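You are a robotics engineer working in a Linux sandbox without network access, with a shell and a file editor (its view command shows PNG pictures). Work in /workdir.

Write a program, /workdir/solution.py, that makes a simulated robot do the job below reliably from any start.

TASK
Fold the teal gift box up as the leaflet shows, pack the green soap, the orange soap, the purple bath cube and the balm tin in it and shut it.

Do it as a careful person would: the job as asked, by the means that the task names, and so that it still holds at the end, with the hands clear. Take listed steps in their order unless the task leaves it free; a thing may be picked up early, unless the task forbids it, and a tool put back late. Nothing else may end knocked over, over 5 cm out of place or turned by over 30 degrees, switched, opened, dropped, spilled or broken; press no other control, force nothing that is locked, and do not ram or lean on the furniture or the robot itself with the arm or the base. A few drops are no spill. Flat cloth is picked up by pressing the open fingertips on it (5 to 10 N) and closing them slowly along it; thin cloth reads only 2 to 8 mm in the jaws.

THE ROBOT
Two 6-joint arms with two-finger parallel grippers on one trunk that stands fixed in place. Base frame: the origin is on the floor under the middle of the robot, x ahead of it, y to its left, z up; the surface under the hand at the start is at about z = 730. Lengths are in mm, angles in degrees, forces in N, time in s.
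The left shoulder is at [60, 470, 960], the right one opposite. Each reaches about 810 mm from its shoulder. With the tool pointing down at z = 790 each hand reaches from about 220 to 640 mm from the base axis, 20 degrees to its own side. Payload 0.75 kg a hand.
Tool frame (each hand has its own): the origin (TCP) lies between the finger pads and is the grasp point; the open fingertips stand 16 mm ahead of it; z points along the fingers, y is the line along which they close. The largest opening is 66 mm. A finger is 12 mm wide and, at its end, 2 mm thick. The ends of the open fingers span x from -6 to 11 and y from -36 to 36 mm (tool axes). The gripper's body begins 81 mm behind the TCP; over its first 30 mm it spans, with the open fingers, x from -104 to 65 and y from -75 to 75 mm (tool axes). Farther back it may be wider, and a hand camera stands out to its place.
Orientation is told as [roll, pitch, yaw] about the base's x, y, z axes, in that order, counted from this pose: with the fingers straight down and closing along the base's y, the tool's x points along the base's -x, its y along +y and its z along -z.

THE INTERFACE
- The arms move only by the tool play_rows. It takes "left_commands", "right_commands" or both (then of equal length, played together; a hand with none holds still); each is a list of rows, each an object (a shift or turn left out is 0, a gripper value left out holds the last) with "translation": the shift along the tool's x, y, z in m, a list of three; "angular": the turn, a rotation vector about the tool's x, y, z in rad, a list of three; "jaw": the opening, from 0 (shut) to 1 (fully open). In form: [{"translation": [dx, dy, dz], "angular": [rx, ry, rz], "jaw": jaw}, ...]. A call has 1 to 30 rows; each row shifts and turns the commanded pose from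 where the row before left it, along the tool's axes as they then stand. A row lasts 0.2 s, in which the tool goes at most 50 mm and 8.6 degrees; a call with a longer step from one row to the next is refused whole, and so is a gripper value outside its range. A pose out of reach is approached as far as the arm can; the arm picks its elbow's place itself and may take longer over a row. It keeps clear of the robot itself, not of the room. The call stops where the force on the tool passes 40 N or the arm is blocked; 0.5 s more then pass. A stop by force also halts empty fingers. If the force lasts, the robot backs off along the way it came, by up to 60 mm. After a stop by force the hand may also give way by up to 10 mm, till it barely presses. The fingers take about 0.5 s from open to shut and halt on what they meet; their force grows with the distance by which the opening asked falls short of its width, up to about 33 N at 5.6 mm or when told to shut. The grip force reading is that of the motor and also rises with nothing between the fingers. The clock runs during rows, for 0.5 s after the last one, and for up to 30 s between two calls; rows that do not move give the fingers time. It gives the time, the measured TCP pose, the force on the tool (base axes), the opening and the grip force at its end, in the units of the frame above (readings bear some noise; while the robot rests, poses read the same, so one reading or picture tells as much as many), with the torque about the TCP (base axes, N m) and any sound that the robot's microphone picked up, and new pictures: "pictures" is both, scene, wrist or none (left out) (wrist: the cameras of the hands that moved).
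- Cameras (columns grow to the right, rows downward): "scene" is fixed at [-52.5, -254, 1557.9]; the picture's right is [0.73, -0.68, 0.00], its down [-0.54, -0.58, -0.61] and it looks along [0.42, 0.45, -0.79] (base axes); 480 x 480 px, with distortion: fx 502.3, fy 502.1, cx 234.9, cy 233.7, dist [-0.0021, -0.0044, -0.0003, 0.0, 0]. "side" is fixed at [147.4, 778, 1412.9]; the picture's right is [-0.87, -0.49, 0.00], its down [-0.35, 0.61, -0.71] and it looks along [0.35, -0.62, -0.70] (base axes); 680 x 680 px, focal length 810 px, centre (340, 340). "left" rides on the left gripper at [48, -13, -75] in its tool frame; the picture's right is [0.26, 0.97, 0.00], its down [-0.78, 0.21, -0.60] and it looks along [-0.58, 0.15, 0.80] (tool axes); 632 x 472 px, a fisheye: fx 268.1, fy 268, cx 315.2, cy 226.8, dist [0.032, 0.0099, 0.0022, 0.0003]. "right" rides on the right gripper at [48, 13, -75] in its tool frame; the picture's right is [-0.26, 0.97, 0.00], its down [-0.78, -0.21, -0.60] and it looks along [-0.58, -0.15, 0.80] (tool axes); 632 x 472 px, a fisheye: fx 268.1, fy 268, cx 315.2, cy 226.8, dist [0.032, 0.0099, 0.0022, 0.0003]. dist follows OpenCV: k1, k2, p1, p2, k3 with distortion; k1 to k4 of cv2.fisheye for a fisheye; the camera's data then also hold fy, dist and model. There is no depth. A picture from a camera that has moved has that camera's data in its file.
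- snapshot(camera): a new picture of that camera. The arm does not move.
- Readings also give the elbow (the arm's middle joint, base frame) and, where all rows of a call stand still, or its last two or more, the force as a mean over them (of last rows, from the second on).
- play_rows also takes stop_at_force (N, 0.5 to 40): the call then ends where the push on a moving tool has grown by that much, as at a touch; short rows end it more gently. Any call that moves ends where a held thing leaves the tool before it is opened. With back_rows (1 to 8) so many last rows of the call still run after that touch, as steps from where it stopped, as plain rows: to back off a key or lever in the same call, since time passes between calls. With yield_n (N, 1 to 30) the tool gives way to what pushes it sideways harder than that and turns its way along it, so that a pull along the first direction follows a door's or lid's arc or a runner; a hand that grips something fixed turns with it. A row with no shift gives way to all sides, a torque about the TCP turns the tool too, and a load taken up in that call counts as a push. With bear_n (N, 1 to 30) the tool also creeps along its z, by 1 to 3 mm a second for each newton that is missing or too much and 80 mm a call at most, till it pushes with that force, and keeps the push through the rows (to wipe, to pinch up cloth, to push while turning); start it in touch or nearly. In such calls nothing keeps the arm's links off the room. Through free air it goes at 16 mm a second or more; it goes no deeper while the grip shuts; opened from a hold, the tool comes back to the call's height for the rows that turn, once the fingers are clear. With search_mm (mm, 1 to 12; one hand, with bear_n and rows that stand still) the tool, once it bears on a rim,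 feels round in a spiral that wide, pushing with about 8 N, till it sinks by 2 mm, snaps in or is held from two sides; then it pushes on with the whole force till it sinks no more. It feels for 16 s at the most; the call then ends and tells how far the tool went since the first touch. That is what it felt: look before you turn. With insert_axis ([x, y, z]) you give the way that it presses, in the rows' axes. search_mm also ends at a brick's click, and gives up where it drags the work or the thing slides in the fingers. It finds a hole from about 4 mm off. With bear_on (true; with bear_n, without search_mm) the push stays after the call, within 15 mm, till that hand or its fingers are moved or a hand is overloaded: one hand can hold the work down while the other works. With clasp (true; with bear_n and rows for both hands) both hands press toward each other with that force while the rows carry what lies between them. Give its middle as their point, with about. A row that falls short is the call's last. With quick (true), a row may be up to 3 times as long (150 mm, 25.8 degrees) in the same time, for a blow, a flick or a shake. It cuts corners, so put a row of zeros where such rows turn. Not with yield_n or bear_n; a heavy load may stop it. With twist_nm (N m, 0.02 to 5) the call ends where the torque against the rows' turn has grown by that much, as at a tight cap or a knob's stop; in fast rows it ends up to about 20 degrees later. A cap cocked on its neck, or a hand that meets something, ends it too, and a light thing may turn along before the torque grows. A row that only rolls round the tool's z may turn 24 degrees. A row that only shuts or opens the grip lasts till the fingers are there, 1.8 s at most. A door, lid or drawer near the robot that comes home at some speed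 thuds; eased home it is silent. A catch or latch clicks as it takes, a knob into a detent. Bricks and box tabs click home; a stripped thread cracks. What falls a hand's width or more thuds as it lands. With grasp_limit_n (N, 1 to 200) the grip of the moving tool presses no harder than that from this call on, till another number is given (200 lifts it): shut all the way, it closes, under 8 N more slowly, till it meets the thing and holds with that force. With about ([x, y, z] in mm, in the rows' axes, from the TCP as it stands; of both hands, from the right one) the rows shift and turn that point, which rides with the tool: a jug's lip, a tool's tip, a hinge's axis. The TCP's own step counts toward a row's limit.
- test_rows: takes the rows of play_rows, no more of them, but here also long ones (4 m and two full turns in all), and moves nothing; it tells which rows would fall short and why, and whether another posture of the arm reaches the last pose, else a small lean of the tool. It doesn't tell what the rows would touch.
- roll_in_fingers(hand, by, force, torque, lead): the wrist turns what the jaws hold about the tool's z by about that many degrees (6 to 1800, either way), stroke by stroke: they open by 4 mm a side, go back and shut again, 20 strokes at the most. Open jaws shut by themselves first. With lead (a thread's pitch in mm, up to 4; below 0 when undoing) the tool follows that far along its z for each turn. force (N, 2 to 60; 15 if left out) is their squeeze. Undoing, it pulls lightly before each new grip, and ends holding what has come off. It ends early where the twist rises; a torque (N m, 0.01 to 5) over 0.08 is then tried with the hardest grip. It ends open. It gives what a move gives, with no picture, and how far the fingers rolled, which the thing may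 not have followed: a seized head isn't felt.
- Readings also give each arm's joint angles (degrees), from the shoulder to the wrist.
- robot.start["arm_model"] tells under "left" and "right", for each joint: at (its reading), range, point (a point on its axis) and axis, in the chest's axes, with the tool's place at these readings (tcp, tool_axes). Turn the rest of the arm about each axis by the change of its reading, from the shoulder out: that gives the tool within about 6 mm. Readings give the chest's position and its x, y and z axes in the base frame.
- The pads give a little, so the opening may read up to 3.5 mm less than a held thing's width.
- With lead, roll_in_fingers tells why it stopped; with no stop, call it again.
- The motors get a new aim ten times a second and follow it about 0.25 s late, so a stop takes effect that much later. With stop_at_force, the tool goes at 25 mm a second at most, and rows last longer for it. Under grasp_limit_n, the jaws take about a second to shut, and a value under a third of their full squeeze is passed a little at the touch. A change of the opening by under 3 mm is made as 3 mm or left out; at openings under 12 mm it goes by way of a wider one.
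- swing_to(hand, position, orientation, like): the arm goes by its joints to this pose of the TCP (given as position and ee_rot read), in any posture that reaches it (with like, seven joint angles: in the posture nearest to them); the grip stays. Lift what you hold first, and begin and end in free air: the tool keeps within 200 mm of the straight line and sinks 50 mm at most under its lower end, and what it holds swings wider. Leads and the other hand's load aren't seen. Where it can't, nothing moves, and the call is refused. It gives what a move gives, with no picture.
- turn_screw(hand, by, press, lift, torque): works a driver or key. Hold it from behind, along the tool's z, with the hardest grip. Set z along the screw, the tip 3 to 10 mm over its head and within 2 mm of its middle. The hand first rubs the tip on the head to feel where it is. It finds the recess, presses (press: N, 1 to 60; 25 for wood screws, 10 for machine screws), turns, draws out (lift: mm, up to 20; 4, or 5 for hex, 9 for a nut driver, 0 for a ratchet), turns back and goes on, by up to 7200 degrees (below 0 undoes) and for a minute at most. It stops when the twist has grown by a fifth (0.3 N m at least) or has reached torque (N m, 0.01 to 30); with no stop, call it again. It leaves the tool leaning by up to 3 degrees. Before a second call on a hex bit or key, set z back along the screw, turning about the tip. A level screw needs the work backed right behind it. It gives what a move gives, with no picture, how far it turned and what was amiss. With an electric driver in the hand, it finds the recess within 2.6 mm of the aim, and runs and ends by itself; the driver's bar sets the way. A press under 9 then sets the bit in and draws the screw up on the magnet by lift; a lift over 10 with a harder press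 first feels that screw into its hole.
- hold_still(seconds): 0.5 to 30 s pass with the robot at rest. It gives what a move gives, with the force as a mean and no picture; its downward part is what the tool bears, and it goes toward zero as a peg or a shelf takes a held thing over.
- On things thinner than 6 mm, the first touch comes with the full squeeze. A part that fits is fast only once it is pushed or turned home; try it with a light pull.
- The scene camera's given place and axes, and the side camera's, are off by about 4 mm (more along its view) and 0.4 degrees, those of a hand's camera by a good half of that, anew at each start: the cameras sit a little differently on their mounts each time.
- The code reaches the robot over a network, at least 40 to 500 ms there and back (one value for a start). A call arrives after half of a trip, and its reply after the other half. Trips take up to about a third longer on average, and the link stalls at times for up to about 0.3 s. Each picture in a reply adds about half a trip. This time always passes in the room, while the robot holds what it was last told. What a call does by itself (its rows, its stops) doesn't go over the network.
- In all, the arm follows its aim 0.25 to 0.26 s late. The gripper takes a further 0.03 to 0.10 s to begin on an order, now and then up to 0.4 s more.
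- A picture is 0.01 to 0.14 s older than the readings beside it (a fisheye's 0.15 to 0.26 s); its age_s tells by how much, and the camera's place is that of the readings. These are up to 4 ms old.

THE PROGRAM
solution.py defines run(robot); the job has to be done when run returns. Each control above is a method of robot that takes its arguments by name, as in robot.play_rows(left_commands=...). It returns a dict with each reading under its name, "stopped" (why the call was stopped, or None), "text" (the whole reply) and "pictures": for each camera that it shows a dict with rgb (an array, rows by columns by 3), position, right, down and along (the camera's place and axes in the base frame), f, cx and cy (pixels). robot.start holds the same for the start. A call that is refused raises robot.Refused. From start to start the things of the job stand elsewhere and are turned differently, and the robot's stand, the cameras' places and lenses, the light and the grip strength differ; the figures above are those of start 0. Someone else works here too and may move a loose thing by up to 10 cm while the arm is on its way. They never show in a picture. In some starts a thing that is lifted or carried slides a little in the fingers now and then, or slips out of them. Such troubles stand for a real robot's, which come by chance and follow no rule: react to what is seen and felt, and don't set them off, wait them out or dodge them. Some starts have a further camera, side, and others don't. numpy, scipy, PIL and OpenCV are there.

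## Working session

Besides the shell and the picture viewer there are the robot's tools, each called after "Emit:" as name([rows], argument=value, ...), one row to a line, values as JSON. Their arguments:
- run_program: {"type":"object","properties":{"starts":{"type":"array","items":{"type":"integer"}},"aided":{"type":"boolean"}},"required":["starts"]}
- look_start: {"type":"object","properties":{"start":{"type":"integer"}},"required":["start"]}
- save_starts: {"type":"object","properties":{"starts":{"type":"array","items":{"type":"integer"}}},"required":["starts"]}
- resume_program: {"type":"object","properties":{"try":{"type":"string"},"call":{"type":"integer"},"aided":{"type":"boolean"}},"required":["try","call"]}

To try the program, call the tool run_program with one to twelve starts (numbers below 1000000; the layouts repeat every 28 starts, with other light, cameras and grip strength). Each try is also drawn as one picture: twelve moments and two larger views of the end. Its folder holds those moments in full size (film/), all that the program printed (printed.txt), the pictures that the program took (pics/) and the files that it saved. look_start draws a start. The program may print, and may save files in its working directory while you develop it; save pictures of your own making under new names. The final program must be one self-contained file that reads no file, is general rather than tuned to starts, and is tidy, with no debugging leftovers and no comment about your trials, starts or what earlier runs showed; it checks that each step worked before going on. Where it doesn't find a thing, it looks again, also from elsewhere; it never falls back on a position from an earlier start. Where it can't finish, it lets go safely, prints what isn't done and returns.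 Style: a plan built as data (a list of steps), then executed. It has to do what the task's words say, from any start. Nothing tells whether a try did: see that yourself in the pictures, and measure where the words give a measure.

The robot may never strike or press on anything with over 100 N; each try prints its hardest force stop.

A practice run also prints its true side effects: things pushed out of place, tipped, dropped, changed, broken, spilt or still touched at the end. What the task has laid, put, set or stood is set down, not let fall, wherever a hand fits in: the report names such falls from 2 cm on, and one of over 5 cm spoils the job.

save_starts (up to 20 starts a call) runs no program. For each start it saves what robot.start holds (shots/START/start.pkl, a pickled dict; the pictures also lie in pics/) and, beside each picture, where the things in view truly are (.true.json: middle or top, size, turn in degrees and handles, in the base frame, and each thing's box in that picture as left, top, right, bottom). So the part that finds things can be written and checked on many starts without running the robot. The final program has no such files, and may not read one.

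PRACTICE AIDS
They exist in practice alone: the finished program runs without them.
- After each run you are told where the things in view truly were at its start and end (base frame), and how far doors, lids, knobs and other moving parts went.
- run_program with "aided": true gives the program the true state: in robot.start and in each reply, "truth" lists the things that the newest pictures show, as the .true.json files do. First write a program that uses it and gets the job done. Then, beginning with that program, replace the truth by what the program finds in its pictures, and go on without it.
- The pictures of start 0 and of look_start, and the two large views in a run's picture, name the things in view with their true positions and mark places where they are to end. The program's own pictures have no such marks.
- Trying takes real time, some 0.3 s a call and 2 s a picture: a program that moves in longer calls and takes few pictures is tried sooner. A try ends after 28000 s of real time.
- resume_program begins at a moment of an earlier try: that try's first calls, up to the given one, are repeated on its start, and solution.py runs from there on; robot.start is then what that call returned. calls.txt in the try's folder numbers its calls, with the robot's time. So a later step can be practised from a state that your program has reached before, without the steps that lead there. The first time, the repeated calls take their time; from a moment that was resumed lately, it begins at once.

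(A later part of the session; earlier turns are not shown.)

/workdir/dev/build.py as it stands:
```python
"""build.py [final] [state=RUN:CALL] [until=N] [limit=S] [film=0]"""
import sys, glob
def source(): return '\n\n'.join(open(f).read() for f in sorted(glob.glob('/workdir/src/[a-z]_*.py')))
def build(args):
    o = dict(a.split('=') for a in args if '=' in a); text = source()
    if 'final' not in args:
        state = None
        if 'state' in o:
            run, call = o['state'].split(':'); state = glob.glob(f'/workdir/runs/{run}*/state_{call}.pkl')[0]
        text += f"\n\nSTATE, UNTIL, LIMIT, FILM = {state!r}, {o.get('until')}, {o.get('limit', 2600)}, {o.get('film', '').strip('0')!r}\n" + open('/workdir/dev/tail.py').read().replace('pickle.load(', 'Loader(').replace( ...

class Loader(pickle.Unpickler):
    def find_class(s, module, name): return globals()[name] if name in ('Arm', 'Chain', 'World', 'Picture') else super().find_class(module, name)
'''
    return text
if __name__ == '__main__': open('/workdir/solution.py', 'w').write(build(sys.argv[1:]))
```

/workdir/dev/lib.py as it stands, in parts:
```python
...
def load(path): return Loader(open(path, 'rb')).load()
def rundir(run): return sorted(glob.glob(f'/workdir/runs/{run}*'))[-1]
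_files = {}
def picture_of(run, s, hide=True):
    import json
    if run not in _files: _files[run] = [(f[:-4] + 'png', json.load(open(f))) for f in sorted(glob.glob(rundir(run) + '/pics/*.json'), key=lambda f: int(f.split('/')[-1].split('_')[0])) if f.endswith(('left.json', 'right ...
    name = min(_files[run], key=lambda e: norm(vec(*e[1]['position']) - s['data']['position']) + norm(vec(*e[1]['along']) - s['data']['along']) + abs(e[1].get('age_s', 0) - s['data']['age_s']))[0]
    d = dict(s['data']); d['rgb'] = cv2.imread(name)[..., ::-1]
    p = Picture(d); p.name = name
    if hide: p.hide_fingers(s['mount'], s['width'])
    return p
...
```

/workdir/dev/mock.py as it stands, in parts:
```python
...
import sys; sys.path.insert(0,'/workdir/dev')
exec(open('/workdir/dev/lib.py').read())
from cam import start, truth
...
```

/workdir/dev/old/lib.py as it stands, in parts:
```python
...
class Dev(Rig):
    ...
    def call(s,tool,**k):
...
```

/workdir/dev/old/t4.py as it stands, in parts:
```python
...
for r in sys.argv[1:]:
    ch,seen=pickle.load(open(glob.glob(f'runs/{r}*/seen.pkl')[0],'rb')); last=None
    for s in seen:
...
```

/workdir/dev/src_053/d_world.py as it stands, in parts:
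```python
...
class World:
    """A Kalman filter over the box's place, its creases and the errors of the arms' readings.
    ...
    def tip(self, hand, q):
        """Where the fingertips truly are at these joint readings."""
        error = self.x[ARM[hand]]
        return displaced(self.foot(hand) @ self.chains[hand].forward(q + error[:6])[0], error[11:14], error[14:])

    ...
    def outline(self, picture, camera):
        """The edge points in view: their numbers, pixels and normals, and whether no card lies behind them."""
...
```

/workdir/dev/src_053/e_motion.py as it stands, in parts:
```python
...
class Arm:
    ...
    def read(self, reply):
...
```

```bash
cd /workdir; python3 dev/tr.py 053_6 243 262 | cut -c1-200; python3 dev/tr.py 053_6 284 298 | cut -c1-200; echo; python3 dev/tr.py 053_9 272 281 | cut -c1-200; echo;  for s in 7 8 10 11 14; do echo == $s; python3 dev/tr.py 053_$s 200 330 | grep -E "roll_over:15(39|42|44)" | cut -c1-170; done
```

```text
243 L hold>app 29 [0 25 76][0 26 90] e[0 0 1] F[2 -2 4] w65.9
244 look l hold_base>hold>approach 0.95 @338 199 -0 moved[-2.1 -2.8 0.6] err[2.5 2.4 0.8]
245 L roll_over>hold_base>hold:1080 1 [2 30 73][0 26 90] e[-1 2 -2] F[-4 1 2] w0.0
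246 L hold_base>hold>settle 9 [-3 26 7][0 26 90] e[-2 1 -2] F[-5 4 5] w0.0
247 L hold_base>hold>settle 3 [-2 25 8][0 26 90] e[-2 0 -1] F[-6 5 3] w0.0
248 L roll_over>hold_base>hold:1082 5 [-1 25 3][0 26 90] e[-1 0 2] F[-13 6 22] w0.0
249 R roll_over>app 15 [-25 -169 71][44 4 1] e[0 0 1] F[2 1 4] w65.9
250 look r roll_over>approach 0.83 fw=15 iw=79 @339 200 -0 moved[1.5 0.3 -0.1] err[2. 3.6 0.8]
251 R roll_over:1525 1 [-29 -170 69][44 4 2] e[-1 -1 -1] F[-2 -2 3] w0.0
252 R roll_over:1528 2 [-26 -158 27][44 4 1] e[-2 -3 -1] F[-6 -9 5] w0.0
253 R roll_over>settle 5 [-26 -139 7][32 4 1] e[-1 -1 -1] F[-8 -12 4] w0.0
254 R roll_over:1535 3 [-26 -120 7][32 4 1] e[-1 0 0] F[-7 -12 4] w0.0
255 R roll_over:1536 15 [-24 -98 27][44 4 1] e[0 -2 -1] F[-7 -14 4] w48.2
256 R roll_over:1539 9 [-24 -63 59][44 4 2] e[1 -2 -2] F[-9 -16 5] w53.8
257 R roll_over:1542 7 [-24 -54 43][44 4 2] e[0 -2 -4] F[-6 -14 5] w42.2
258 R roll_over:1542 6 [-24 -52 39][38 -2 -1] e[1 0 2] F[-1 1 -1] w34.1 !! r6 held thing left
259 L roll_over>recover:771 3 [0 24 3][-1 26 89] e[2 -1 2] F[2 0 15] w0.0
260 R roll_over:1542 2 [-24 -53 39][38 -2 -1] e[1 0 1] F[-6 -13 3] w33.8
261 R roll_over:1542 6 [-24 -53 40][30 -10 -3] e[2 0 9] F[-8 -19 7] w27.7
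262 R roll_over:1542 6 [-24 -52 40][23 -19 -5] e[1 4 13] F[-5 -16 6] w23.6
262 FAILED Failed('the right hand is held off its place') ['fold_front:1616', 'roll_over:1543', 'check_place:826']
284 R roll_over:1528 2 [-27 -141 49][44 4 2] e[-2 -1 -1] F[-6 -10 5] w0.0
285 R roll_over>settle 5 [-27 -123 29][44 4 2] e[-2 -2 -1] F[-6 -10 5] w0.0
286 R roll_over:1535 3 [-26 -105 30][44 4 2] e[-1 -1 1] F[-7 -10 4] w0.0
287 R roll_over:1536 7 [-25 -96 28][44 4 2] e[-1 0 1] F[-6 -7 5] w51.0
288 R roll_over:1539 9 [-25 -62 61][44 4 1] e[-1 -1 0] F[-8 -15 3] w53.6
289 R roll_over:1542 7 [-25 -54 45][44 3 1] e[0 -1 -2] F[-3 -10 4] w43.0
290 R roll_over:1542 6 [-24 -52 40][38 -2 -1] e[1 0 2] F[-6 -14 6] w33.4
291 R roll_over:1542 6 [-25 -53 31][29 -10 -3] e[0 -1 0] F[-6 -16 4] w25.2
292 R roll_over:1542 6 [-26 -56 29][22 -19 -4] e[0 0 2] F[-5 -19 5] w14.2
293 R roll_over:1544 3 [-26 -56 29][21 -19 -4] e[0 0 1] F[-4 -11 6] w12.1
294 L roll_over>withdraw 7 [-2 25 119][0 26 90] e[0 0 -1] F[-1 0 -6] w0.0
295 R roll_over:1551 8 [-26 -104 27][22 -19 -3] e[-1 1 0] F[6 17 -3] w5.2
296 R roll_over:1553 8 [-26 -55 28][4 -20 -1] e[-1 3 4] F[-6 -19 6] w5.2
297 R press_tabs:1578 2 [-25 -57 25][3 -20 0] e[0 1 1] F[2 5 2] w11.3
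298 R press_tabs:1579 4 [-25 -56 26][3 -31 -1] e[0 2 1] F[6 20 -6] w11.2

272 look r roll_over>approach 0.79 @336 198 -1 moved[0.2 -0.8 0.1] err[0.4 0.6 0.3]
273 R roll_over:1525 1 [-24 -168 66][44 4 1] e[1 0 -4] F[3 2 3] w0.0
274 R roll_over:1528 2 [-25 -157 27][44 4 1] e[0 -1 -1] F[-4 -8 5] w0.0
275 R roll_over>settle 5 [-24 -139 8][32 4 1] e[1 -1 0] F[-6 -9 4] w0.0
276 R roll_over:1535 4 [-26 -120 7][32 4 1] e[-1 -1 -1] F[-7 -12 4] w0.0
277 R roll_over:1536 14 [-25 -97 27][44 4 1] e[-1 -1 -1] F[-5 -11 6] w50.3
278 R roll_over:1539 9 [-23 -67 57][43 4 1] e[1 -6 -3] F[1 -5 1] w52.3 !! r9 held thing left
279 L roll_over>recover:771 3 [2 25 3][0 26 90] e[2 0 2] F[-3 3 13] w0.0
280 R roll_over:1539 2 [-23 -62 61][44 4 1] e[1 -1 1] F[-6 -17 0] w53.4
281 R roll_over:1542 7 [-23 -47 67][45 3 1] e[1 6 20] F[-8 -17 14] w55.0
281 FAILED Failed('the right hand is held off its place') ['fold_front:1616', 'roll_over:1543', 'check_place:826']

== 7
279 R roll_over:1539 9 [-23 -62 59][44 4 1] e[2 -1 -1] F[-8 -13 4] w54.4
280 R roll_over:1542 7 [-23 -53 44][44 3 2] e[1 -1 -3] F[-2 -5 4] w43.6
281 R roll_over:1542 6 [-23 -52 38][38 -2 -1] e[2 0 0] F[-3 -6 5] w33.6
282 R roll_over:1542 6 [-23 -54 31][29 -11 -3] e[2 -1 0] F[1 3 1] w24.1 !! r6 held thing left
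284 R roll_over:1542 2 [-24 -53 33][30 -11 -3] e[2 0 2] F[9 19 -4] w24.1
285 R roll_over:1542 6 [-25 -55 34][22 -19 -4] e[1 1 6] F[2 9 3] w11.4 !! r6 held thing left
287 R roll_over:1542 2 [-25 -56 34][21 -19 -3] e[1 0 6] F[-7 -19 4] w10.9
288 R roll_over:1544 3 [-25 -56 34][21 -19 -3] e[1 0 6] F[-7 -20 2] w10.9
== 8
290 R roll_over:1539 9 [-24 -62 59][44 4 1] e[1 -1 -1] F[-8 -15 4] w53.9
291 R roll_over:1542 7 [-24 -52 44][44 4 2] e[0 0 -3] F[-9 -15 6] w41.9
292 R roll_over:1542 6 [-24 -52 37][38 -2 -1] e[1 1 -1] F[-3 -6 5] w33.5
293 R roll_over:1542 6 [-25 -51 33][30 -11 -3] e[1 2 2] F[4 10 -1] w23.2 !! r6 held thing left
295 R roll_over:1542 2 [-25 -53 32][29 -10 -3] e[0 0 1] F[5 13 -2] w23.9
296 R roll_over:1542 6 [-26 -55 36][22 -19 -4] e[0 1 8] F[-3 -10 0] w10.8 !! r6 held thing left
298 R roll_over:1542 2 [-26 -55 36][22 -19 -4] e[0 2 8] F[-4 -10 7] w10.8
299 R roll_over:1544 3 [-25 -54 35][22 -19 -4] e[0 2 8] F[-10 -27 4] w10.8
== 10
312 R roll_over:1539 9 [-24 -64 59][44 4 1] e[0 -3 -1] F[-8 -14 4] w54.0
313 R roll_over:1542 7 [-25 -55 44][44 3 1] e[0 -3 -3] F[-3 -7 4] w42.5
314 R roll_over:1542 6 [-24 -54 38][38 -2 -1] e[1 -1 0] F[-2 -4 2] w34.0
315 R roll_over:1542 6 [-24 -52 37][30 -11 -3] e[2 1 6] F[-5 -13 8] w26.6
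316 R roll_over:1542 6 [-25 -55 31][22 -19 -4] e[1 1 3] F[-3 -11 3] w14.4
317 R roll_over:1544 3 [-25 -56 30][22 -19 -4] e[1 0 3] F[-3 -8 3] w12.6
== 11
== 14
278 R roll_over:1539 9 [-23 -63 59][44 4 2] e[2 -1 -2] F[-8 -12 4] w54.6
279 R roll_over:1542 7 [-23 -52 44][44 4 1] e[2 0 -3] F[-7 -12 6] w42.2
280 R roll_over:1542 6 [-23 -52 39][38 -2 -1] e[2 0 1] F[-1 -1 1] w34.7 !! r6 held thing left
282 R roll_over:1542 2 [-24 -53 39][38 -2 -1] e[1 -1 2] F[9 14 -5] w34.8
283 R roll_over:1542 6 [-25 -52 38][30 -10 -3] e[0 1 7] F[-7 -17 5] w23.4
284 R roll_over:1542 6 [-25 -55 36][22 -19 -4] e[0 1 8] F[-5 -18 4] w14.3
285 R roll_over:1544 3 [-25 -56 35][21 -19 -3] e[0 0 7] F[-8 -23 4] w11.2
```

```bash
cd /workdir; python3 dev/tr.py 053_10 424 456 | cut -c1-200; grep -E "look" runs/053_start10/trace.txt | awk '$1>=438 && $1<=515' | sed -E 's/rs=.*(llw=)/\1/' | cut -c1-150;  python3 dev/tr.py 053_14 416 433 | cut -c1-200; grep -E "look" runs/053_start14/trace.txt | awk '$1>=414 && $1<=470' | sed -E 's/rs=.*(llw=)/\1/' | cut -c1-150
```

```text
424 look l inspect 0.94 rfe=83/90 wt=90/95 iw=90/84 llw=22 @426 172 0 moved[3.5 -4.8 -1.5] err[-1.8 -2.3 0.3]
424 ## stand up the left lid wing | rfe=83/90 wt=90/95 iw=90/84 @426 172 0
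425 L pinch>app 17 [-116 188 43][0 0 90] e[-3 2 1] F[1 -1 4] w50.7
426 look l bend>pinch>approach 1.00 @426 171 0 moved[0. -1.1 0.1] err[-1.8 -3.4 0.4]
427 L bend>pinch:1112 1 [-116 188 43][0 0 90] e[-3 1 0] F[2 0 -7] w50.7
428 L bend>pinch>settle 6 [-116 186 3][0 0 90] e[-3 0 0] F[-1 0 5] w50.7
429 look l bend>pinch>settle 0.97 @426 170 0 moved[-0. -0.2 -0. ] err[-1.8 -3.6 0.4]
430 L bend>pinch>settle 3 [-115 187 3][0 0 90] e[-3 0 0] F[-6 2 5] w50.7
431 L bend>pinch>settle 3 [-115 187 2][0 0 90] e[-2 0 -1] F[-5 2 5] w50.7
432 L bend>pinch:1122 15 [-85 186 33][0 0 90] e[2 0 0] F[-7 2 3] w1.5
433 L bend>pinch>grip_card 1 [-85 186 33][0 0 90] e[2 0 0] F[-7 2 3] w1.5
434 L bend:1351 13 [-58 186 18][56 0 90] e[2 0 -1] F[-11 2 5] w1.5
436 L bend:1353 7 [-83 187 32][3 0 90] e[3 1 0] F[7 -2 -5] w1.5
437 L bend>release 2 [-84 188 33][2 0 90] e[2 1 0] F[7 -3 -6] w23.7
438 L bend>withdraw 6 [-84 188 120][2 0 90] e[2 2 1] F[-1 0 -7] w23.7
439 L inspect>tr 17 [-30 180 159][0 0 0] e[2 1 -1] F[-9 3 0] w65.5
440 look l inspect 0.91 llw=86 @427 174 0 moved[1. 3.5 -0.1] err[-3.8 -1.1 0.2]
440 ## stand up the left lid wing | @427 174 0
441 L lever>app 16 [-77 187 73][2 0 90] e[0 0 0] F[2 0 4] w39.6
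442 look l lever>approach 0.99 @428 172 0 moved[1.1 -1.7 0.1] err[-2.7 -2.7 0.3]
443 L lever:1299 1 [-76 185 73][2 0 90] e[1 -1 0] F[-6 3 3] w39.6
444 L lever>settle 9 [-76 186 7][3 0 89] e[1 -1 0] F[0 0 5] w39.6
445 look l lever>settle 0.90 @428 172 0 moved[-0. -0. 0.] err[-2.7 -2.8 0.4]
446 L lever>settle 3 [-77 187 6][2 0 90] e[1 0 -1] F[-1 0 2] w39.6
447 L lever:1311 3 [-78 187 2][3 0 90] e[-1 1 0] F[0 1 4] w39.6
448 L lever:1312 2 [-78 187 1][3 0 90] e[-1 1 -1] F[1 1 12] w40.0
449 L lever:1323 10 [-76 188 12][36 0 90] e[-2 1 -2] F[-12 2 11] w38.1
450 L lever:1331 9 [-66 187 10][37 0 89] e[-3 1 3] F[-16 2 21] w2.6
452 L lever:1336 6 [-86 186 24][26 0 90] e[1 0 2] F[9 -3 -5] w65.5
453 L lever>release 2 [-86 186 24][26 0 90] e[1 0 2] F[9 -2 -6] w65.5
454 L lever:1338 2 [-81 188 79][18 0 90] e[3 1 1] F[9 -2 -5] w65.5
455 L inspect>tr 19 [-32 180 162][0 0 0] e[0 1 3] F[7 -4 -1] w65.5
456 look l inspect 0.77 wt=90/95 @442 169 -1 moved[13.8 -2.7 -1.7] err[-0.9 -2.5 0.7]
456 ## stand up the left lid wing | wt=90/95 @442 169 -1
440 t887    look l stand_up>inspect:1052 0.91  llw=86 @427 174 0 moved[ 1.   3.5 -0.1] err[-3.8 -1.1  0.2]
442 t892    look l stand_up>lever>approach:1069 0.99  llw=86 @428 172 0 moved[ 1.1 -1.7  0.1] err[-2.7 -2.7  0.3]
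445 t896    look l stand_up>lever>settle:903 0.90  llw=85 @428 172 0 moved[-0. -0.  0.] err[-2.7 -2.8  0.4]
456 t919    look l stand_up>inspect:1052 0.77  llw=86 @442 169 -1 moved[13.8 -2.7 -1.7] err[-0.9 -2.5  0.7]
458 t924    look l stand_up>lever>approach:1069 0.97  llw=85 @442 169 -2 moved[-0.3 -0.7 -0.6] err[-1.2 -3.2  0. ]
461 t927    look l stand_up>lever>settle:903 0.88  llw=85 @442 169 -2 moved[-0.  0. -0.] err[-1.3 -3.2 -0. ]
471 t950    look l stand_up>inspect:1052 0.86  llw=86 @455 168 -2 moved[13.1 -1.2 -0.4] err[-1.2 -2.4  0.6]
473 t954    look l stand_up>lever>approach:1069 0.97  llw=85 @455 167 -3 moved[-0.3 -0.7 -0.5] err[-1.4 -3.1  0. ]
476 t958    look l stand_up>lever>settle:903 0.85  llw=85 @454 167 -3 moved[-0.1 -0.  -0. ] err[-1.5 -3.1  0. ]
486 t980    look l stand_up>inspect:1052 0.86  llw=86 @469 165 -3 moved[14.1 -2.2 -0.4] err[-1.4 -2.3  0.7]
488 t985    look l carry>pinch>approach:1069 0.70  llw=86 @469 163 -4 moved[ 0.4 -1.2 -0.5] err[-1.1 -3.5  0.2]
497 t997    look l stand_up>make_room>inspect:1052 0.89  llw=86 @424 173 -0 moved[-0.9 -0.7 -0.1] err[-2.5 -3.6 -0. ]
499 t1001    look l stand_up>lever>approach:1069 0.99  llw=86 @424 174 0 moved[-0.   0.2  0.2] err[-2.5 -3.3  0.2]
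502 t1005    look l stand_up>lever>settle:903 0.88  llw=86 @425 174 0 moved[0.2 0.2 0. ] err[-2.3 -3.2  0.2]
513 t1028    look l stand_up>inspect:1052 0.76  llw=87 @442 173 0 moved[17.8 -0.4 -0. ] err[-1.5 -1.5  1.2]
515 t1032    look l stand_up>lever>approach:1069 0.91  llw=87 @442 174 -0 moved[-0.8  1.  -0.5] err[-2.4 -0.5  0.7]
416 look l inspect 0.96 llw=86 @422 165 2 moved[-2.7 -1.8 -0. ] err[5.4 0.4 0. ]
416 ## stand up the left lid wing | @422 165 2
417 L lever>app 16 [-78 183 72][2 0 90] e[-1 -3 -2] F[2 0 5] w38.8
418 look l lever>approach 0.96 @424 166 2 moved[1.6 0.4 0. ] err[7. 0.7 0. ]
419 L lever:1299 1 [-78 186 70][2 0 90] e[-1 0 -3] F[-6 3 3] w38.8
420 L lever>settle 9 [-78 186 6][2 0 90] e[-1 0 -1] F[0 0 4] w38.8
421 look l lever>settle 0.97 @424 166 2 moved[0. -0. 0.] err[7. 0.7 0.1]
422 L lever>settle 3 [-79 187 5][3 0 90] e[-2 1 -2] F[0 0 1] w38.8
423 L lever>settle 3 [-79 187 5][3 0 90] e[-2 1 -2] F[-1 1 0] w38.8
424 L lever:1311 3 [-80 187 2][3 0 90] e[-3 1 0] F[-4 1 5] w38.6
425 L lever:1312 2 [-79 188 2][3 0 90] e[-2 1 0] F[-2 1 14] w38.8
426 L lever:1323 10 [-75 187 13][35 0 90] e[-1 0 -1] F[-10 2 8] w37.9
427 L lever:1331 9 [-64 188 4][36 0 90] e[-1 2 -3] F[-6 2 4] w1.0
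429 L lever:1336 6 [-85 185 26][26 0 90] e[2 -1 4] F[10 -2 -5] w66.0
430 L lever>release 2 [-86 185 26][26 0 90] e[1 -1 4] F[9 -4 -6] w66.0
431 L lever:1338 2 [-82 186 81][18 0 90] e[1 0 3] F[7 -2 -4] w66.0
432 L inspect>tr 19 [-33 177 164][0 0 -2] e[-1 -2 4] F[9 -3 -2] w66.0
433 look l inspect 0.77 @443 165 1 moved[19.2 -0.8 -0.7] err[7.3 -1. 0.4]
433 ## stand up the left lid wing | @443 165 1
416 t869    look l stand_up>inspect:1052 0.96  llw=86 @422 165 2 moved[-2.7 -1.8 -0. ] err[5.4 0.4 0. ]
418 t874    look l stand_up>lever>approach:1069 0.96  llw=86 @424 166 2 moved[1.6 0.4 0. ] err[7.  0.7 0. ]
421 t878    look l stand_up>lever>settle:903 0.97  llw=86 @424 166 2 moved[ 0. -0.  0.] err[7.  0.7 0.1]
433 t904    look l stand_up>inspect:1052 0.77  llw=86 @443 165 1 moved[19.2 -0.8 -0.7] err[ 7.3 -1.   0.4]
435 t909    look l stand_up>lever>approach:1069 1.00  llw=86 @444 166 1 moved[ 0.5  1.1 -0.5] err[ 7.8  0.  -0.2]
438 t913    look l stand_up>lever>settle:903 1.00  llw=86 @444 166 1 moved[0.1 0.1 0. ] err[ 7.8  0.1 -0.2]
450 t939    look l stand_up>inspect:1052 0.77  llw=86 @464 164 -0 moved[20.  -2.4 -1. ] err[ 6.9 -0.3  0.8]
452 t944    look l stand_up>lever>approach:1069 0.99  llw=86 @465 165 -1 moved[ 0.8  1.1 -0.5] err[7.6 0.8 0.3]
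455 t948    look l stand_up>lever>settle:903 0.92  llw=86 @465 165 -1 moved[-0.1 -0.1 -0. ] err[7.6 0.8 0.3]
466 t972    look l stand_up>inspect:1052 0.91  llw=87 @477 160 -1 moved[12.4 -4.8 -0.5] err[ 7.  -1.1  0.8]
468 t977    look l carry>pinch>approach:1069 0.87  llw=87 @478 160 -2 moved[ 1.4 -0.3 -0.3] err[ 8.4 -1.4  0.5]
```

```bash
cd /workdir; grep -E "look|inspect" runs/053_start7/trace.txt | awk '$1>=400 && $1<=572' | sed -E 's/rs=.*(rlw=|flap=)/\1/; s/stand_up>//' | cut -c1-150 | grep -E "inspect" ; echo; grep -E "look|inspect" runs/053_start14/trace.txt | awk '$1>=478 && $1<=552' | sed -E 's/rs=.*(flap=)/\1/; s/stand_up>//' | cut -c1-150
```

```text
400 t764 L inspect>travel:859 10 [ 78 133 160][  0   0 -90] e[-3  1  0] F[-13   4  -1] w65.5
401 t764    look l inspect:1052 0.87  rlw=91 @420 178 0 moved[-5.8 -1.2  0.3] err[1.1 4.6 0.1]
402 t770 L inspect>travel:859 18 [-33  19 161][0 0 0] e[ 0 -1  1] F[10 -7 -1] w65.5
403 t770    look l inspect:1052 0.93  rlw=91 @419 177 0 moved[-1.6 -0.2 -0.1] err[-0.4  4.5  0. ] MISS
418 t800 L inspect>travel:859 18 [-32 -60 163][ 0 -1  0] e[0 0 4] F[-9  8 -1] w66.0
419 t800    look l inspect:1052 0.75  rlw=91 llw=19 @418 176 -1 moved[ 2.1  0.8 -1.1] err[-1.1  3.9  0.3]
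420 t803 L inspect>travel:859 7 [-31  19 160][0 0 1] e[ 1 -1  1] F[10 -9  0] w66.0
421 t803    look l inspect:1052 0.95  rlw=91 llw=19 @418 176 -1 moved[-0.2 -0.   0. ] err[-1.3  3.9  0.3] MISS
432 t825 L inspect>travel:859 16 [-32 101 160][0 0 1] e[0 1 1] F[-8  6  0] w66.0
433 t825    look l inspect:1052 0.50 LOST rlw=91 llw=19/32 @416 174 -0 moved[0. 0. 0.] err[-22.    5.9   2.6]
434 t828 L inspect>travel:859 6 [-33  20 191][0 0 0] e[-1  0  2] F[-8  8 -3] w66.0
435 t828    look l inspect:1052 0.61  rlw=91 llw=20 @441 172 -2 moved[25.  -1.6 -1.7] err[3.  4.4 0.9] MISS
436 t831 L inspect>travel:859 7 [-32 -58 187][0 0 2] e[ 0  1 -2] F[-11  11  -3] w66.0
437 t831    look l inspect:1052 0.59 LOST rlw=91 llw=20 @441 172 -2 moved[0. 0. 0.] err[3.  4.4 0.9]
438 t835 L inspect>travel:859 9 [ 49 104 189][0 0 2] e[1 3 0] F[15 -6  1] w66.0
439 t835    look l inspect:1052 0.89  rlw=91 llw=20 @440 172 -2 moved[-1.1  0.  -0.1] err[1.9 4.4 0.8] MISS
453 t868 L inspect>travel:859 17 [-32 183 159][0 0 2] e[0 1 0] F[-9  1 -1] w66.0
454 t868    look l inspect:1052 0.97  rlw=91 llw=84 @440 175 -2 moved[ 1.   3.4 -0.2] err[-2.4  5.6 -0.3]
469 t901 L inspect>travel:859 19 [-32 181 161][0 0 2] e[1 0 2] F[12 -2 -1] w66.0
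470 t901    look l inspect:1052 0.87  rlw=91 llw=87 @450 172 -2 moved[11.8 -0.1  0.1] err[-0.7  4.1  0.9]
484 t924 L inspect>travel:859 12 [-32  22 159][0 0 3] e[0 0 0] F[-8  6  1] w66.0
485 t924    look l inspect:1052 0.94  rlw=91 llw=87 @449 169 -3 moved[ 0.2 -4.5  0. ] err[-1.7  4.8  0.5] MISS
498 t947 L inspect>travel:859 14 [-32 -58 159][0 0 3] e[0 0 0] F[-6  5  0] w65.8
499 t947    look l inspect:1052 0.71  rlw=91 llw=87 @450 170 -3 moved[ 1.1  0.  -0.2] err[-1.1 19.9  0.3] MISS
502 t955 L approach>inspect>travel:859 12 [-35 101 158][0 0 2] e[-3 -2 -1] F[-9  6 -1] w65.8
503 t955    look l lever>approach>inspect:1052 0.84  rlw=90 llw=87 @449 156 -3 moved[ -1.2 -13.9  -0.1] err[-2.3  6.   0.3] MISS
516 t977 L inspect>travel:859 14 [-34 -60 158][0 0 3] e[-2 -2 -1] F[-8  8 -1] w66.0
517 t977    look l inspect:1052 0.70  rlw=90 llw=87 @451 161 -3 moved[ 2.   4.6 -0.1] err[-0.5 20.7  0.3] MISS
520 t986 L approach>inspect>travel:859 12 [-31 101 160][0 0 2] e[ 1 -1  0] F[-10   5  -2] w66.0
521 t986    look l lever>approach>inspect:1052 0.89  rlw=90 llw=87 @449 146 -3 moved[ -1.2 -14.6  -0.3] err[-1.7  6.1 -0. ] MISS
534 t1008 L inspect>travel:859 14 [-31 -58 158][0 0 3] e[ 1 -1 -1] F[-5  6  0] w65.5
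535 t1008    look l inspect:1052 0.69  rlw=90 llw=87 @450 146 -3 moved[ 0.4  0.8 -0. ] err[-0.3 20.1  0. ] MISS
538 t1016 L approach>inspect>travel:859 11 [-33 103 159][0 0 3] e[-1  1  0] F[-10   5  -1] w65.5
539 t1016    look l lever>approach>inspect:1052 0.94  rlw=90 llw=87 @448 132 -3 moved[ -1.4 -14.   -0.3] err[-1.6  6.1 -0.3] MISS
552 t1038 L inspect>travel:859 14 [-32 -60 159][0 0 3] e[ 0 -2 -1] F[-12  12  -3] w66.0
553 t1038    look l inspect:1052 0.70  rlw=90 llw=86 @451 132 -3 moved[ 2.4 -0.1  0.4] err[-0.2 20.1  0.1] MISS
556 t1046 L approach>inspect>travel:859 11 [-33 101 157][0 0 3] e[-1 -2 -2] F[-10   6  -1] w66.0
557 t1046    look l pinch>approach>inspect:1052 0.93  rlw=90 llw=86 @450 118 -3 moved[ -1.1 -13.9  -0.2] err[-1.3  6.2 -0.1] MISS
570 t1070 L inspect>travel:859 7 [-31 184 158][0 0 3] e[ 1  2 -1] F[12 -4 -1] w65.7
571 t1070    look l inspect:1052 0.95  rlw=90 llw=86 @448 107 -3 moved[ -1.5 -11.2  -0.2] err[-1.8  6.  -0.3]

479 t996    look l lever>approach:1069 0.91  rs=90 ls=91 rfe=86 lfe=89 rbe=86 lbe=86 fw=90 wt=90 iw=90/88 rlw=88 llw=87 @427 178 -0 moved[-0.2  1.3  0
482 t1000    look l lever>settle:903 0.96  rs=90 ls=91 rfe=86 lfe=89 rbe=86 lbe=86 fw=90 wt=90 iw=90/88 rlw=88 llw=87 @427 178 -0 moved[ 0.1 -0.   0. 
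491 t1020 L inspect>travel:859 14 [-30 -59 162][ 0 -1  0] e[2 0 3] F[-9 10 -1] w66.0
492 t1020    look l inspect:1052 0.79  flap=20 rlw=88 llw=87 @427 174 -0 moved[-0.3 -3.7  0. ] err[ 5.8 -0.2 -0.4]
494 t1024    look l bend>pinch>approach:1069 0.87  flap=20/22 rlw=88 llw=87 @427 174 -0 moved[ 0.5 -0.1 -0. ] err[ 6.3 -0.3 -0.4]
497 t1028    look l bend>pinch>settle:903 1.00  flap=20/22 rlw=88 llw=87 @427 174 -0 moved[0.1 0.1 0. ] err[ 6.4 -0.2 -0.4]
502 t1039 L inspect>travel:859 8 [-32  99 160][0 0 0] e[ 0 -1  1] F[-7  5 -1] w65.5
503 t1039    look l inspect:1052 0.95  flap=20/30 rlw=88 llw=87 @426 145 -1 moved[ -1.  -29.   -0.8] err[ 5.4 -0.3 -0.2] MISS
505 t1044    look l carry>pinch>approach:1069 0.60  flap=20~30 rlw=88 llw=87 @424 144 -1 moved[-2.3 -0.7  0.2] err[ 3.1 -0.9  0. ]
515 t1060 L make_room>inspect>travel:859 6 [ 82 -11 160][ 0  0 90] e[2 1 1] F[ 17 -10   1] w66.0
516 t1060    look l make_room>inspect:1052 0.85  flap=27~3 rlw=88 llw=87 @427 180 -1 moved[-1.   0.9 -0.8] err[ 5.1 -0.5 -0.8]
518 t1067    look l bend>pinch>approach:1069 0.84  flap=28 rlw=88 llw=87 @427 180 -0 moved[-0.3  0.2  0.6] err[ 4.8 -0.3 -0.2]
521 t1070    look l bend>pinch>settle:903 1.00  flap=28 rlw=88 llw=87 @427 180 -0 moved[0.2 0.2 0. ] err[ 5.  -0.1 -0.2]
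526 t1082 L inspect>travel:859 6 [-33 180 161][0 0 0] e[-1  0  2] F[10 -2 -1] w66.0
527 t1082    look l inspect:1052 0.94  flap=29/34 rlw=88 llw=87 @428 153 -1 moved[  1.  -27.1  -0.5] err[ 4.9 -1.1 -0.7]
529 t1087    look l carry>pinch>approach:1069 0.79  flap=30 rlw=88 llw=87 @425 153 -0 moved[-2.9  0.1  0.2] err[ 2.  -1.  -0.5]
537 t1100 L make_room>inspect>travel:859 6 [ 80 -11 161][ 0  0 90] e[0 1 2] F[12 -8 -1] w66.0
538 t1100    look l make_room>inspect:1052 0.85  flap=30 rlw=88 llw=87 @427 175 -0 moved[-0.5 -0.1 -0.4] err[ 6.3 -0.2 -0.1]
540 t1105    look l bend>pinch>approach:1069 0.91  flap=30/34 rlw=88 llw=87 @427 174 0 moved[-0.2 -0.4  0.3] err[ 6.1 -0.6  0.2]
543 t1109    look l bend>pinch>settle:903 0.98  flap=30/34 rlw=88 llw=87 @427 175 0 moved[0.1 0.4 0. ] err[ 6.3 -0.2  0.3]
551 t1128 L inspect>travel:859 7 [-31 180 157][0 0 0] e[ 1  1 -2] F[11 -2 -2] w66.0
552 t1128    look l inspect:1052 0.91  flap=50 rlw=88 llw=87 @427 165 -0 moved[  0.2 -10.1  -0.4] err[ 4.5  0.7 -0.2]
```

```bash
cd /workdir; python3 dev/tr.py 053_14 493 501 | cut -c1-200; python3 dev/tr.py 053_14 519 524 | cut -c1-200;  python3 dev/tr.py 053_14 541 550 | cut -c1-200; python3 dev/tr.py 053_7 422 430 | cut -c1-200; cat dev/cam.py | head -30; grep -h "pinch:1122" runs/053*/trace.txt | grep -v carry | awk '{print $NF}' | sort | uniq -c
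```

```text
493 L pinch>app 14 [0 251 44][0 0 0] e[0 0 3] F[2 1 4] w50.0
494 look l bend>pinch>approach 0.87 @427 174 -0 moved[0.5 -0.1 -0. ] err[6.3 -0.3 -0.4]
495 L bend>pinch:1112 1 [0 251 43][0 0 0] e[0 -1 1] F[-6 0 4] w50.0
496 L bend>pinch>settle 6 [-2 252 4][0 0 0] e[-2 1 0] F[-4 1 5] w50.0
497 look l bend>pinch>settle 1.00 @427 174 -0 moved[0.1 0.1 0. ] err[6.4 -0.2 -0.4]
498 L bend>pinch:1122 15 [1 224 37][0 0 0] e[1 -1 3] F[-4 2 -2] w7.1
499 L bend>pinch>grip_card 1 [1 224 37][0 0 0] e[1 -1 3] F[-3 0 -3] w7.1
499 FAILED Failed("the jaws didn't shut on the card") ['stand_up:1383', 'bend:1348', 'pinch:1123', 'grip_card']
500 L let_go:1963 3 [2 223 37][0 0 0] e[0 0 0] F[0 0 -2] w25.1
501 L let_go>withdraw 8 [0 224 160][0 0 0] e[-1 0 1] F[0 0 -6] w25.1
519 L bend>pinch:1112 1 [2 252 46][0 0 0] e[2 1 -1] F[9 0 -5] w44.0
520 L bend>pinch>settle 7 [-1 253 7][0 0 0] e[-1 1 1] F[1 -1 4] w44.0
521 look l bend>pinch>settle 1.00 @427 180 -0 moved[0.2 0.2 0. ] err[5. -0.1 -0.2]
522 L bend>pinch:1122 14 [2 225 33][0 0 0] e[2 -1 1] F[-4 2 -3] w7.0
523 L bend>pinch>grip_card 1 [2 224 33][0 0 0] e[2 -1 1] F[-3 1 -3] w6.8
523 FAILED Failed("the jaws didn't shut on the card") ['stand_up:1383', 'bend:1348', 'pinch:1123', 'grip_card']
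524 L let_go:1963 3 [2 225 33][0 0 0] e[0 0 0] F[-1 0 0] w24.8
541 L bend>pinch:1112 1 [0 255 51][0 0 0] e[0 3 2] F[2 0 1] w42.0
542 L bend>pinch>settle 7 [0 253 8][0 0 0] e[0 1 -1] F[1 0 4] w42.0
543 look l bend>pinch>settle 0.98 @427 175 0 moved[0.1 0.4 0. ] err[6.3 -0.2 0.3]
544 L bend>pinch:1122 14 [1 224 32][0 0 0] e[1 -1 0] F[-4 2 -4] w2.6
545 L bend>pinch>grip_card 1 [1 224 32][0 0 0] e[1 -1 0] F[-2 1 -4] w2.6
546 L bend:1351 3 [0 221 29][7 0 0] e[0 0 -2] F[-7 2 3] w3.0
548 L bend:1353 1 [2 223 30][3 0 0] e[2 -1 -2] F[10 -3 -5] w2.8
549 L bend>release 2 [2 224 30][2 0 0] e[2 0 -1] F[6 -1 -6] w66.0
550 L bend>withdraw 6 [0 226 117][2 0 0] e[0 2 -3] F[0 -2 -6] w66.0
422 L pinch>app 17 [-113 187 41][0 0 90] e[1 0 0] F[3 -1 6] w49.9
423 look l bend>pinch>approach 1.00 @416 174 -0 moved[-1.6 -1.7 0.3] err[-2.9 2.1 0.6]
424 L bend>pinch:1112 1 [-114 186 41][0 0 90] e[0 0 0] F[7 -2 -5] w49.9
425 L bend>pinch>settle 6 [-114 186 2][0 0 90] e[0 -1 -1] F[0 0 6] w49.9
426 look l bend>pinch>settle 0.80 @416 174 -0 moved[-0.1 -0.2 -0. ] err[-3. 1.9 0.6]
427 L bend>pinch>settle 3 [-114 187 2][0 0 90] e[0 0 -1] F[-3 1 0] w49.9
428 L bend>pinch:1122 15 [-87 187 35][0 0 90] e[1 1 0] F[-8 3 3] w6.6
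429 L bend>pinch>grip_card 1 [-87 187 35][0 0 90] e[1 1 0] F[-7 2 2] w6.6
429 FAILED Failed("the jaws didn't shut on the card") ['stand_up:1383', 'bend:1348', 'pinch:1123', 'grip_card']
430 L let_go:1963 3 [-86 187 35][0 0 90] e[0 0 0] F[-1 0 -3] w24.6
import numpy as np, cv2, json, glob, pickle
def project(c,P):
    P=np.asarray(P,float)
    A=np.array([c['right'],c['down'],c['along']],float)
    q=(P-np.asarray(c['position'],float))@A.T
    x,y,z=q[...,0],q[...,1],q[...,2]
    d=c.get('dist'); fy=c.get('fy',c['f'])
    if c.get('model')=='fisheye':
        r=np.hypot(x,y)+1e-9; t=np.arctan2(r,z); t2=t*t
        k=t*(1+t2*(d[0]+t2*(d[1]+t2*(d[2]+t2*d[3]))))/r
        u,v=x*k,y*k
    else:
        u,v=x/z,y/z
        if d is not None:
            r2=u*u+v*v; k=1+r2*(d[0]+r2*(d[1]+r2*d[4]))
            u,v=u*k+2*d[2]*u*v+d[3]*(r2+2*u*u), v*k+d[2]*(r2+2*v*v)+2*d[3]*u*v
    return np.stack([c['f']*u+c['cx'],fy*v+c['cy']],-1)
def truth(s):
    th={}
    for f in glob.glob(f'/workdir/shots/{s}/pics/*.true.json'):
        for t in json.load(open(f))['things']: th[t['name']]=t
    return th
def start(s): return pickle.load(open(f'/workdir/shots/{s}/start.pkl','rb'))
      3 w0.8
      4 w0.9
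      6 w1.0
      5 w1.1
      4 w1.2
      2 w1.3
      2 w1.4
      3 w1.5
      4 w1.6
      2 w1.9
      1 w2.6
      2 w3.4
      1 w6.6
      1 w7.0
      1 w7.1
      2 {}
```

```bash
cd /workdir; cat > dev/over.py <<'E'
"""over.py RUN_START call [call...] : prior (red) and posterior (yellow) outlines on the pictures -> /tmp/o.png"""
import sys; exec(open('/workdir/dev/lib.py').read())
def rd(key): r, s = key.split('_'); return f'{r}_start{s}'
run = rd(sys.argv[1])
def rundir(run): return glob.glob(f'/workdir/runs/{run}')[0]
chains, seen = load(rundir(run) + '/seen.pkl'); out = []
for c in map(int, sys.argv[2:]):
    s = [s for s in seen if s['call'] == c][0]; p = picture_of(run, s); im = p.rgb[..., ::-1].astype(np.uint8).copy()
    for x, col in ((s['x'], (0, 0, 255)), (s.get('post'), (0, 255, 255))):
        if x is None: continue
        w = World(chains); w.x = x.copy(); cam = w.tip(s['hand'], s['q']) @ s['mount']; k, px, n, free = w.outline(p, cam)
        for (u, v), f in zip(px, free): cv2.circle(im, (int(u), int(v)), 2 if f else 1, col, -1)
    cv2.putText(im, str(c), (10, 30), 0, 1, (255, 255, 255), 2); out.append(im)
while len(out) % 2 and len(out) > 1: out.append(out[0] * 0)
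cv2.imwrite('/tmp/o.png', np.vstack([np.hstack(out[i:i + 2]) for i in range(0, len(out), 2)]))
E
python3 dev/over.py 053_7 499 503 433 435
```

```text
(no output)
```

View /tmp/o.png

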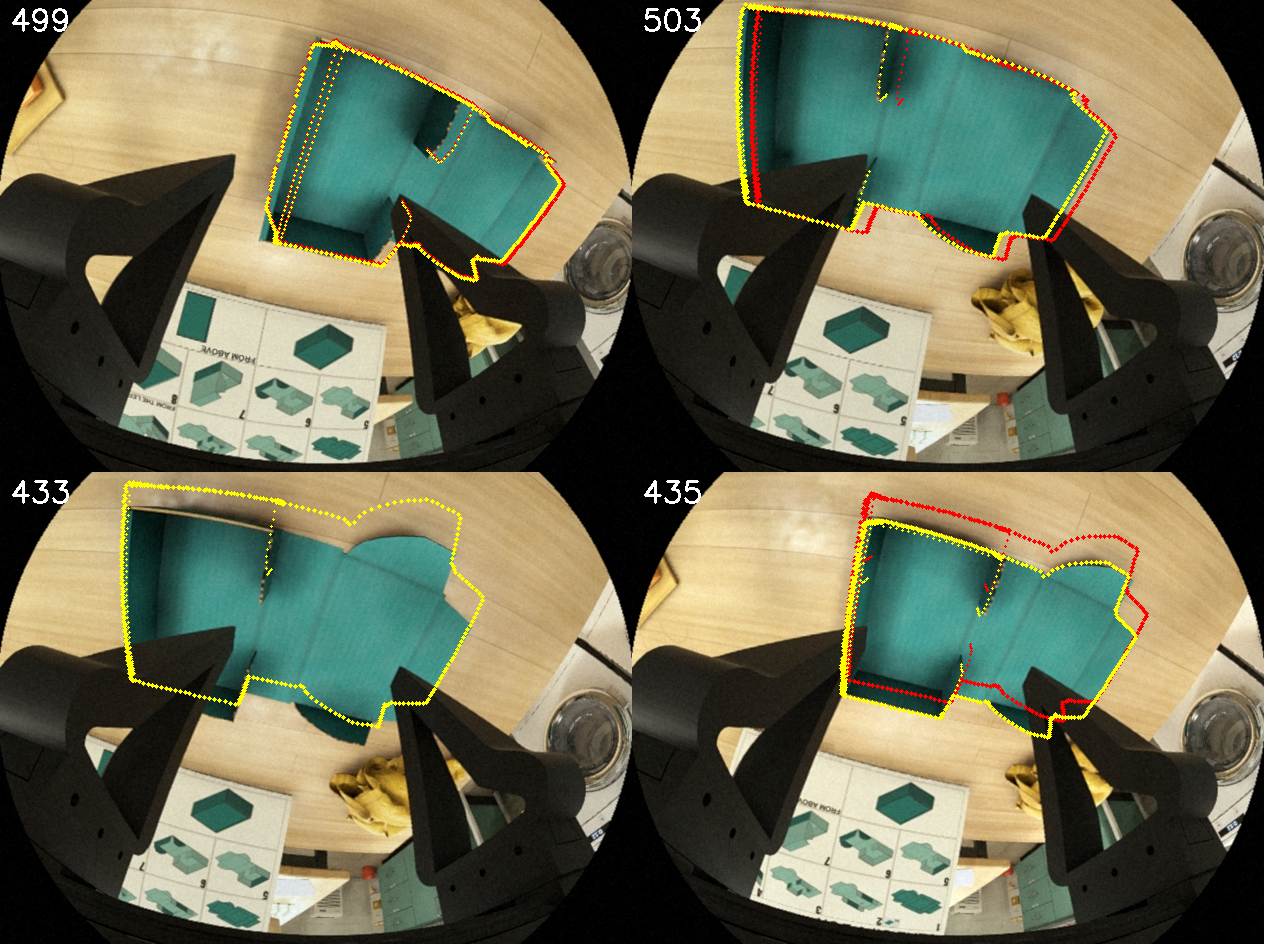

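```bash
cd /workdir; python3 dev/tr.py 053_10 648 695 | cut -c1-150 | grep -v "park"; cat src/f_survey.py
```

```text
650 R locate>hover>tr 23 [58 -430 175][0 0 0] e[3 0 5] F[10 5 -1] w65.9
652 R take>tr 24 [73 -426 70][0 -22 129] e[2 1 1] F[1 1 4] w65.9
654 R take:1870 3 [83 -446 58][0 -22 144] e[0 0 -1] F[-10 -1 1] w47.0
655 R take>settle 5 [84 -446 32][0 -22 144] e[0 0 -1] F[1 0 4] w47.0
656 R take:1872 10 [86 -445 7][0 -22 144] e[2 2 4] F[-7 -1 8] w47.4
657 R take:1877 2 [86 -447 12][0 -22 145] e[2 0 1] F[9 2 -6] w47.0
658 R take:1878 6 [85 -448 13][0 -22 145] e[1 -2 2] F[3 1 -1] w17.4
659 R set_down>tr 20 [-30 -5 73][0 -22 90] e[1 3 2] F[2 1 3] w17.4
661 R set_down>settle 7 [-33 -8 28][0 -21 90] e[-2 -1 -1] F[-6 -11 4] w17.4
662 R set_down:1898 9 [-29 -1 15][-1 -23 90] e[2 6 11] F[1 2 10] w17.4
663 R set_down>release 2 [-30 -3 7][0 -22 90] e[1 3 3] F[-3 -6 3] w29.2
664 R set_down:1900 5 [-31 -6 69][0 -22 90] e[0 0 -1] F[-1 -1 -6] w29.2
665 R set_down>release 2 [-31 -6 70][0 -22 90] e[0 1 0] F[1 3 -6] w65.9
666 look r pack:1928 0.86 rfe=83/90 wt=90/95 iw=90/84 @348 117 -0 moved[-1.8 -1.3 0.2] err[-0.5 -1.3 0.6]
666 ## pack the orange soap | rfe=83/90 wt=90/95 iw=90/84 @348 117 -0
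668 L take>tr 20 [-27 19 67][0 -1 -93] e[-1 -3 0] F[2 -1 4] w65.9
669 FAILED Failed("the orange soap isn't where it was") ['pack:1919', 'take:1867']
670 L let_go:1963 3 [-26 18 69][0 -1 -93] e[-1 -1 2] F[-5 5 -1] w65.9
671 L let_go>withdraw 7 [-24 19 158][0 -1 -92] e[1 0 -2] F[1 -1 -6] w65.9
672 L inspect>tr 8 [-77 133 189][0 0 -90] e[3 1 2] F[7 -8 0] w65.9
673 look l inspect 0.87 wt=90/95 @350 120 -0 moved[2.3 3.5 0.3] err[1.9 2.2 0.9]
673 ## pack the orange soap | wt=90/95 @350 120 -0
677 R locate>hover>tr 16 [-22 -81 170][0 0 0] e[-1 -3 1] F[-11 -20 -4] w65.9
680 L take>tr 20 [-32 12 67][0 1 -96] e[-3 1 0] F[0 -1 5] w65.9
682 L take:1870 5 [-31 5 57][0 1 -66] e[0 1 -1] F[-4 7 3] w46.6
683 L take>settle 6 [-32 6 22][0 1 -66] e[-2 2 -3] F[-1 2 4] w46.6
684 L take>settle 3 [-32 6 22][0 1 -66] e[-2 2 -3] F[-1 2 2] w46.6
685 L take>settle 3 [-32 6 22][0 1 -66] e[-2 2 -3] F[-4 4 3] w46.6
686 L take:1872 8 [-30 6 3][0 1 -66] e[0 2 0] F[-3 5 4] w46.6
687 L take:1878 6 [-30 4 3][0 0 -66] e[0 -1 0] F[-3 5 4] w17.0
688 L set_down>tr 10 [31 -12 68][0 1 -90] e[0 -1 0] F[-6 6 2] w16.6
690 L set_down>settle 7 [32 -9 27][0 0 -90] e[1 0 0] F[0 0 4] w16.6
691 L set_down:1898 9 [32 -8 3][0 1 -90] e[1 1 1] F[-3 4 6] w16.6
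692 L set_down>release 2 [32 -7 1][0 1 -90] e[1 1 -1] F[-5 6 4] w28.9
693 L set_down:1900 5 [33 -9 70][0 0 -90] e[2 0 1] F[0 0 -6] w28.9
694 L set_down>release 2 [34 -9 71][0 0 -90] e[3 -1 2] F[-1 -1 -6] w65.9
695 look l pack:1928 0.80 rfe=83/90 wt=90/95 iw=90/84 @348 120 -2 moved[-2.4 -0.2 -1.5] err[1.5 -1. 0.4]
695 ## pack the green soap | rfe=83/90 wt=90/95 iw=90/84 @348 120 -2
CELL = 4.0
GRID = np.stack(np.meshgrid(np.arange(100, 760, CELL), np.arange(-560, 760, CELL), indexing="ij"), -1)
ITEM_HEIGHT, BOARD = 18.0, 8.0
# Length and width of each thing to be packed.
ITEMS = {"green soap": (50, 33), "orange soap": (50, 33), "purple bath cube": (36, 36), "balm tin": (37, 37)}


def from_above(view, image, z, grid=GRID):
    """An image of a view (a picture and its camera's pose), laid out on a level grid; 0 outside the picture."""
    picture, camera = view
    local = apply(inverse(camera), np.dstack([grid, np.full(grid.shape[:2], z)]))
    return sample(image, picture.pixels(local)) * picture.shows(local)


def find_blank(views):
    """Place and turn of the flat blank, and how much of its outline was seen."""
    card = np.clip(sum(from_above(view, view[0].card, TABLE) for view in views), -1, 1).astype(np.float32)
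    best = (0.0, None)
    for yaw in range(-180, 180, 3):
        inside = np.zeros((151, 151), np.uint8)
        for *_, outline in PANELS.values():
            corners = np.array(outline) @ turn(Z, yaw)[:2, :2].T / CELL + 75
            cv2.fillConvexPoly(inside, corners[:, ::-1].round().astype(np.int32), 1)
        near = cv2.dilate(inside, np.ones((15, 15), np.uint8))
        score = cv2.filter2D(card, -1, (2.0 * inside - near) / near.sum(), borderType=cv2.BORDER_CONSTANT)
        if score.max() > best[0]:
            best = (score.max(), vec(*GRID.reshape(-1, 2)[score.argmax()], yaw))
    return best


def likeness(picture, item):
    """How much each pixel has of an item's colour; reds count by what they have beyond the table's wood."""
    smooth = cv2.GaussianBlur(picture.rgb, (0, 0), 0.8)
    red, green, blue = np.moveaxis(smooth / (smooth.sum(2, keepdims=True) + 30), 2, 0)
    wood = (picture.card < -0.9) & (red > blue + 0.05)
    ruddy = red - green - (np.median((red - green)[wood]) if wood.sum() > 2000 else 0.05)
    colour = {
        "green soap": np.minimum(green - red + 0.01, 1.5 * (red - blue)) / 0.09,
        "orange soap": np.minimum(ruddy - 0.025, 2 * (green - blue) - 0.14) / 0.1 * (smooth[..., 0] > 70),
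        "purple bath cube": np.minimum(blue - green - 0.01, 5 * (red - green + 0.02)) / 0.09,
        "balm tin": (ruddy - 3 * np.maximum(green - blue, 0) - 0.02) / 0.15,
    }[item]
    return np.clip(colour, 0, 1).astype(np.float32)


def find_item(views, item, near=None):
    """How clearly an item stands out at its likeliest place, near a point or within the arms' reach, and that place."""
    total = 0
    for view in views:
        colour = from_above(view, likeness(view[0], item), TABLE + BOARD + ITEM_HEIGHT / 2)
        contrast = cv2.GaussianBlur(colour, (0, 0), 3.0) - cv2.GaussianBlur(colour, (0, 0), 8.0)
        total = total + contrast - 0.5 * cv2.GaussianBlur(colour, (0, 0), 14.0)
    total = total * ((GRID[..., 0] > 215) & (norm(GRID) < 700) if near is None else norm(GRID - near) < 40)
    return total.max(), GRID.reshape(-1, 2)[total.argmax()]


def map_clearance(views, box, items):
    """For each cell, the distance to the nearest thing that stands on the table."""
    distance = norm(GRID - box[:2, 3])
    bare, odd = np.zeros(GRID.shape[:2], bool), np.zeros(GRID.shape[:2], bool)
    for view in views:
        rgb = cv2.GaussianBlur(view[0].rgb, (0, 0), 1.0)
        warmth = from_above(view, (rgb[..., 0] - rgb[..., 2]) / (rgb[..., 0] + rgb[..., 2] + 10), TABLE)
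        card = from_above(view, view[0].card, TABLE)
        ring = (card < -0.9) & (distance < 280)
        if ring.sum() > 200:
            wood = np.median(warmth[ring])
            usual = (warmth > 0.4 * wood) & (warmth < wood + 0.22)
            bare |= (card < -0.9) & usual | (card > 0.9) & (distance < 300)
            odd |= (card < -0.9) & ~usual
    blocked = (odd & ~bare & (GRID[..., 0] > 330)).astype(np.uint8)
    blocked = cv2.morphologyEx(blocked, cv2.MORPH_OPEN, np.ones((5, 5), np.uint8))
    for place in items:
        blocked[norm(GRID - place) < 62] = 1
    blocked[GRID[..., 0] < 110] = 1
    return CELL * (cv2.distanceTransform(1 - blocked, cv2.DIST_L2, 5) - cv2.distanceTransform(blocked, cv2.DIST_L2, 5))
```

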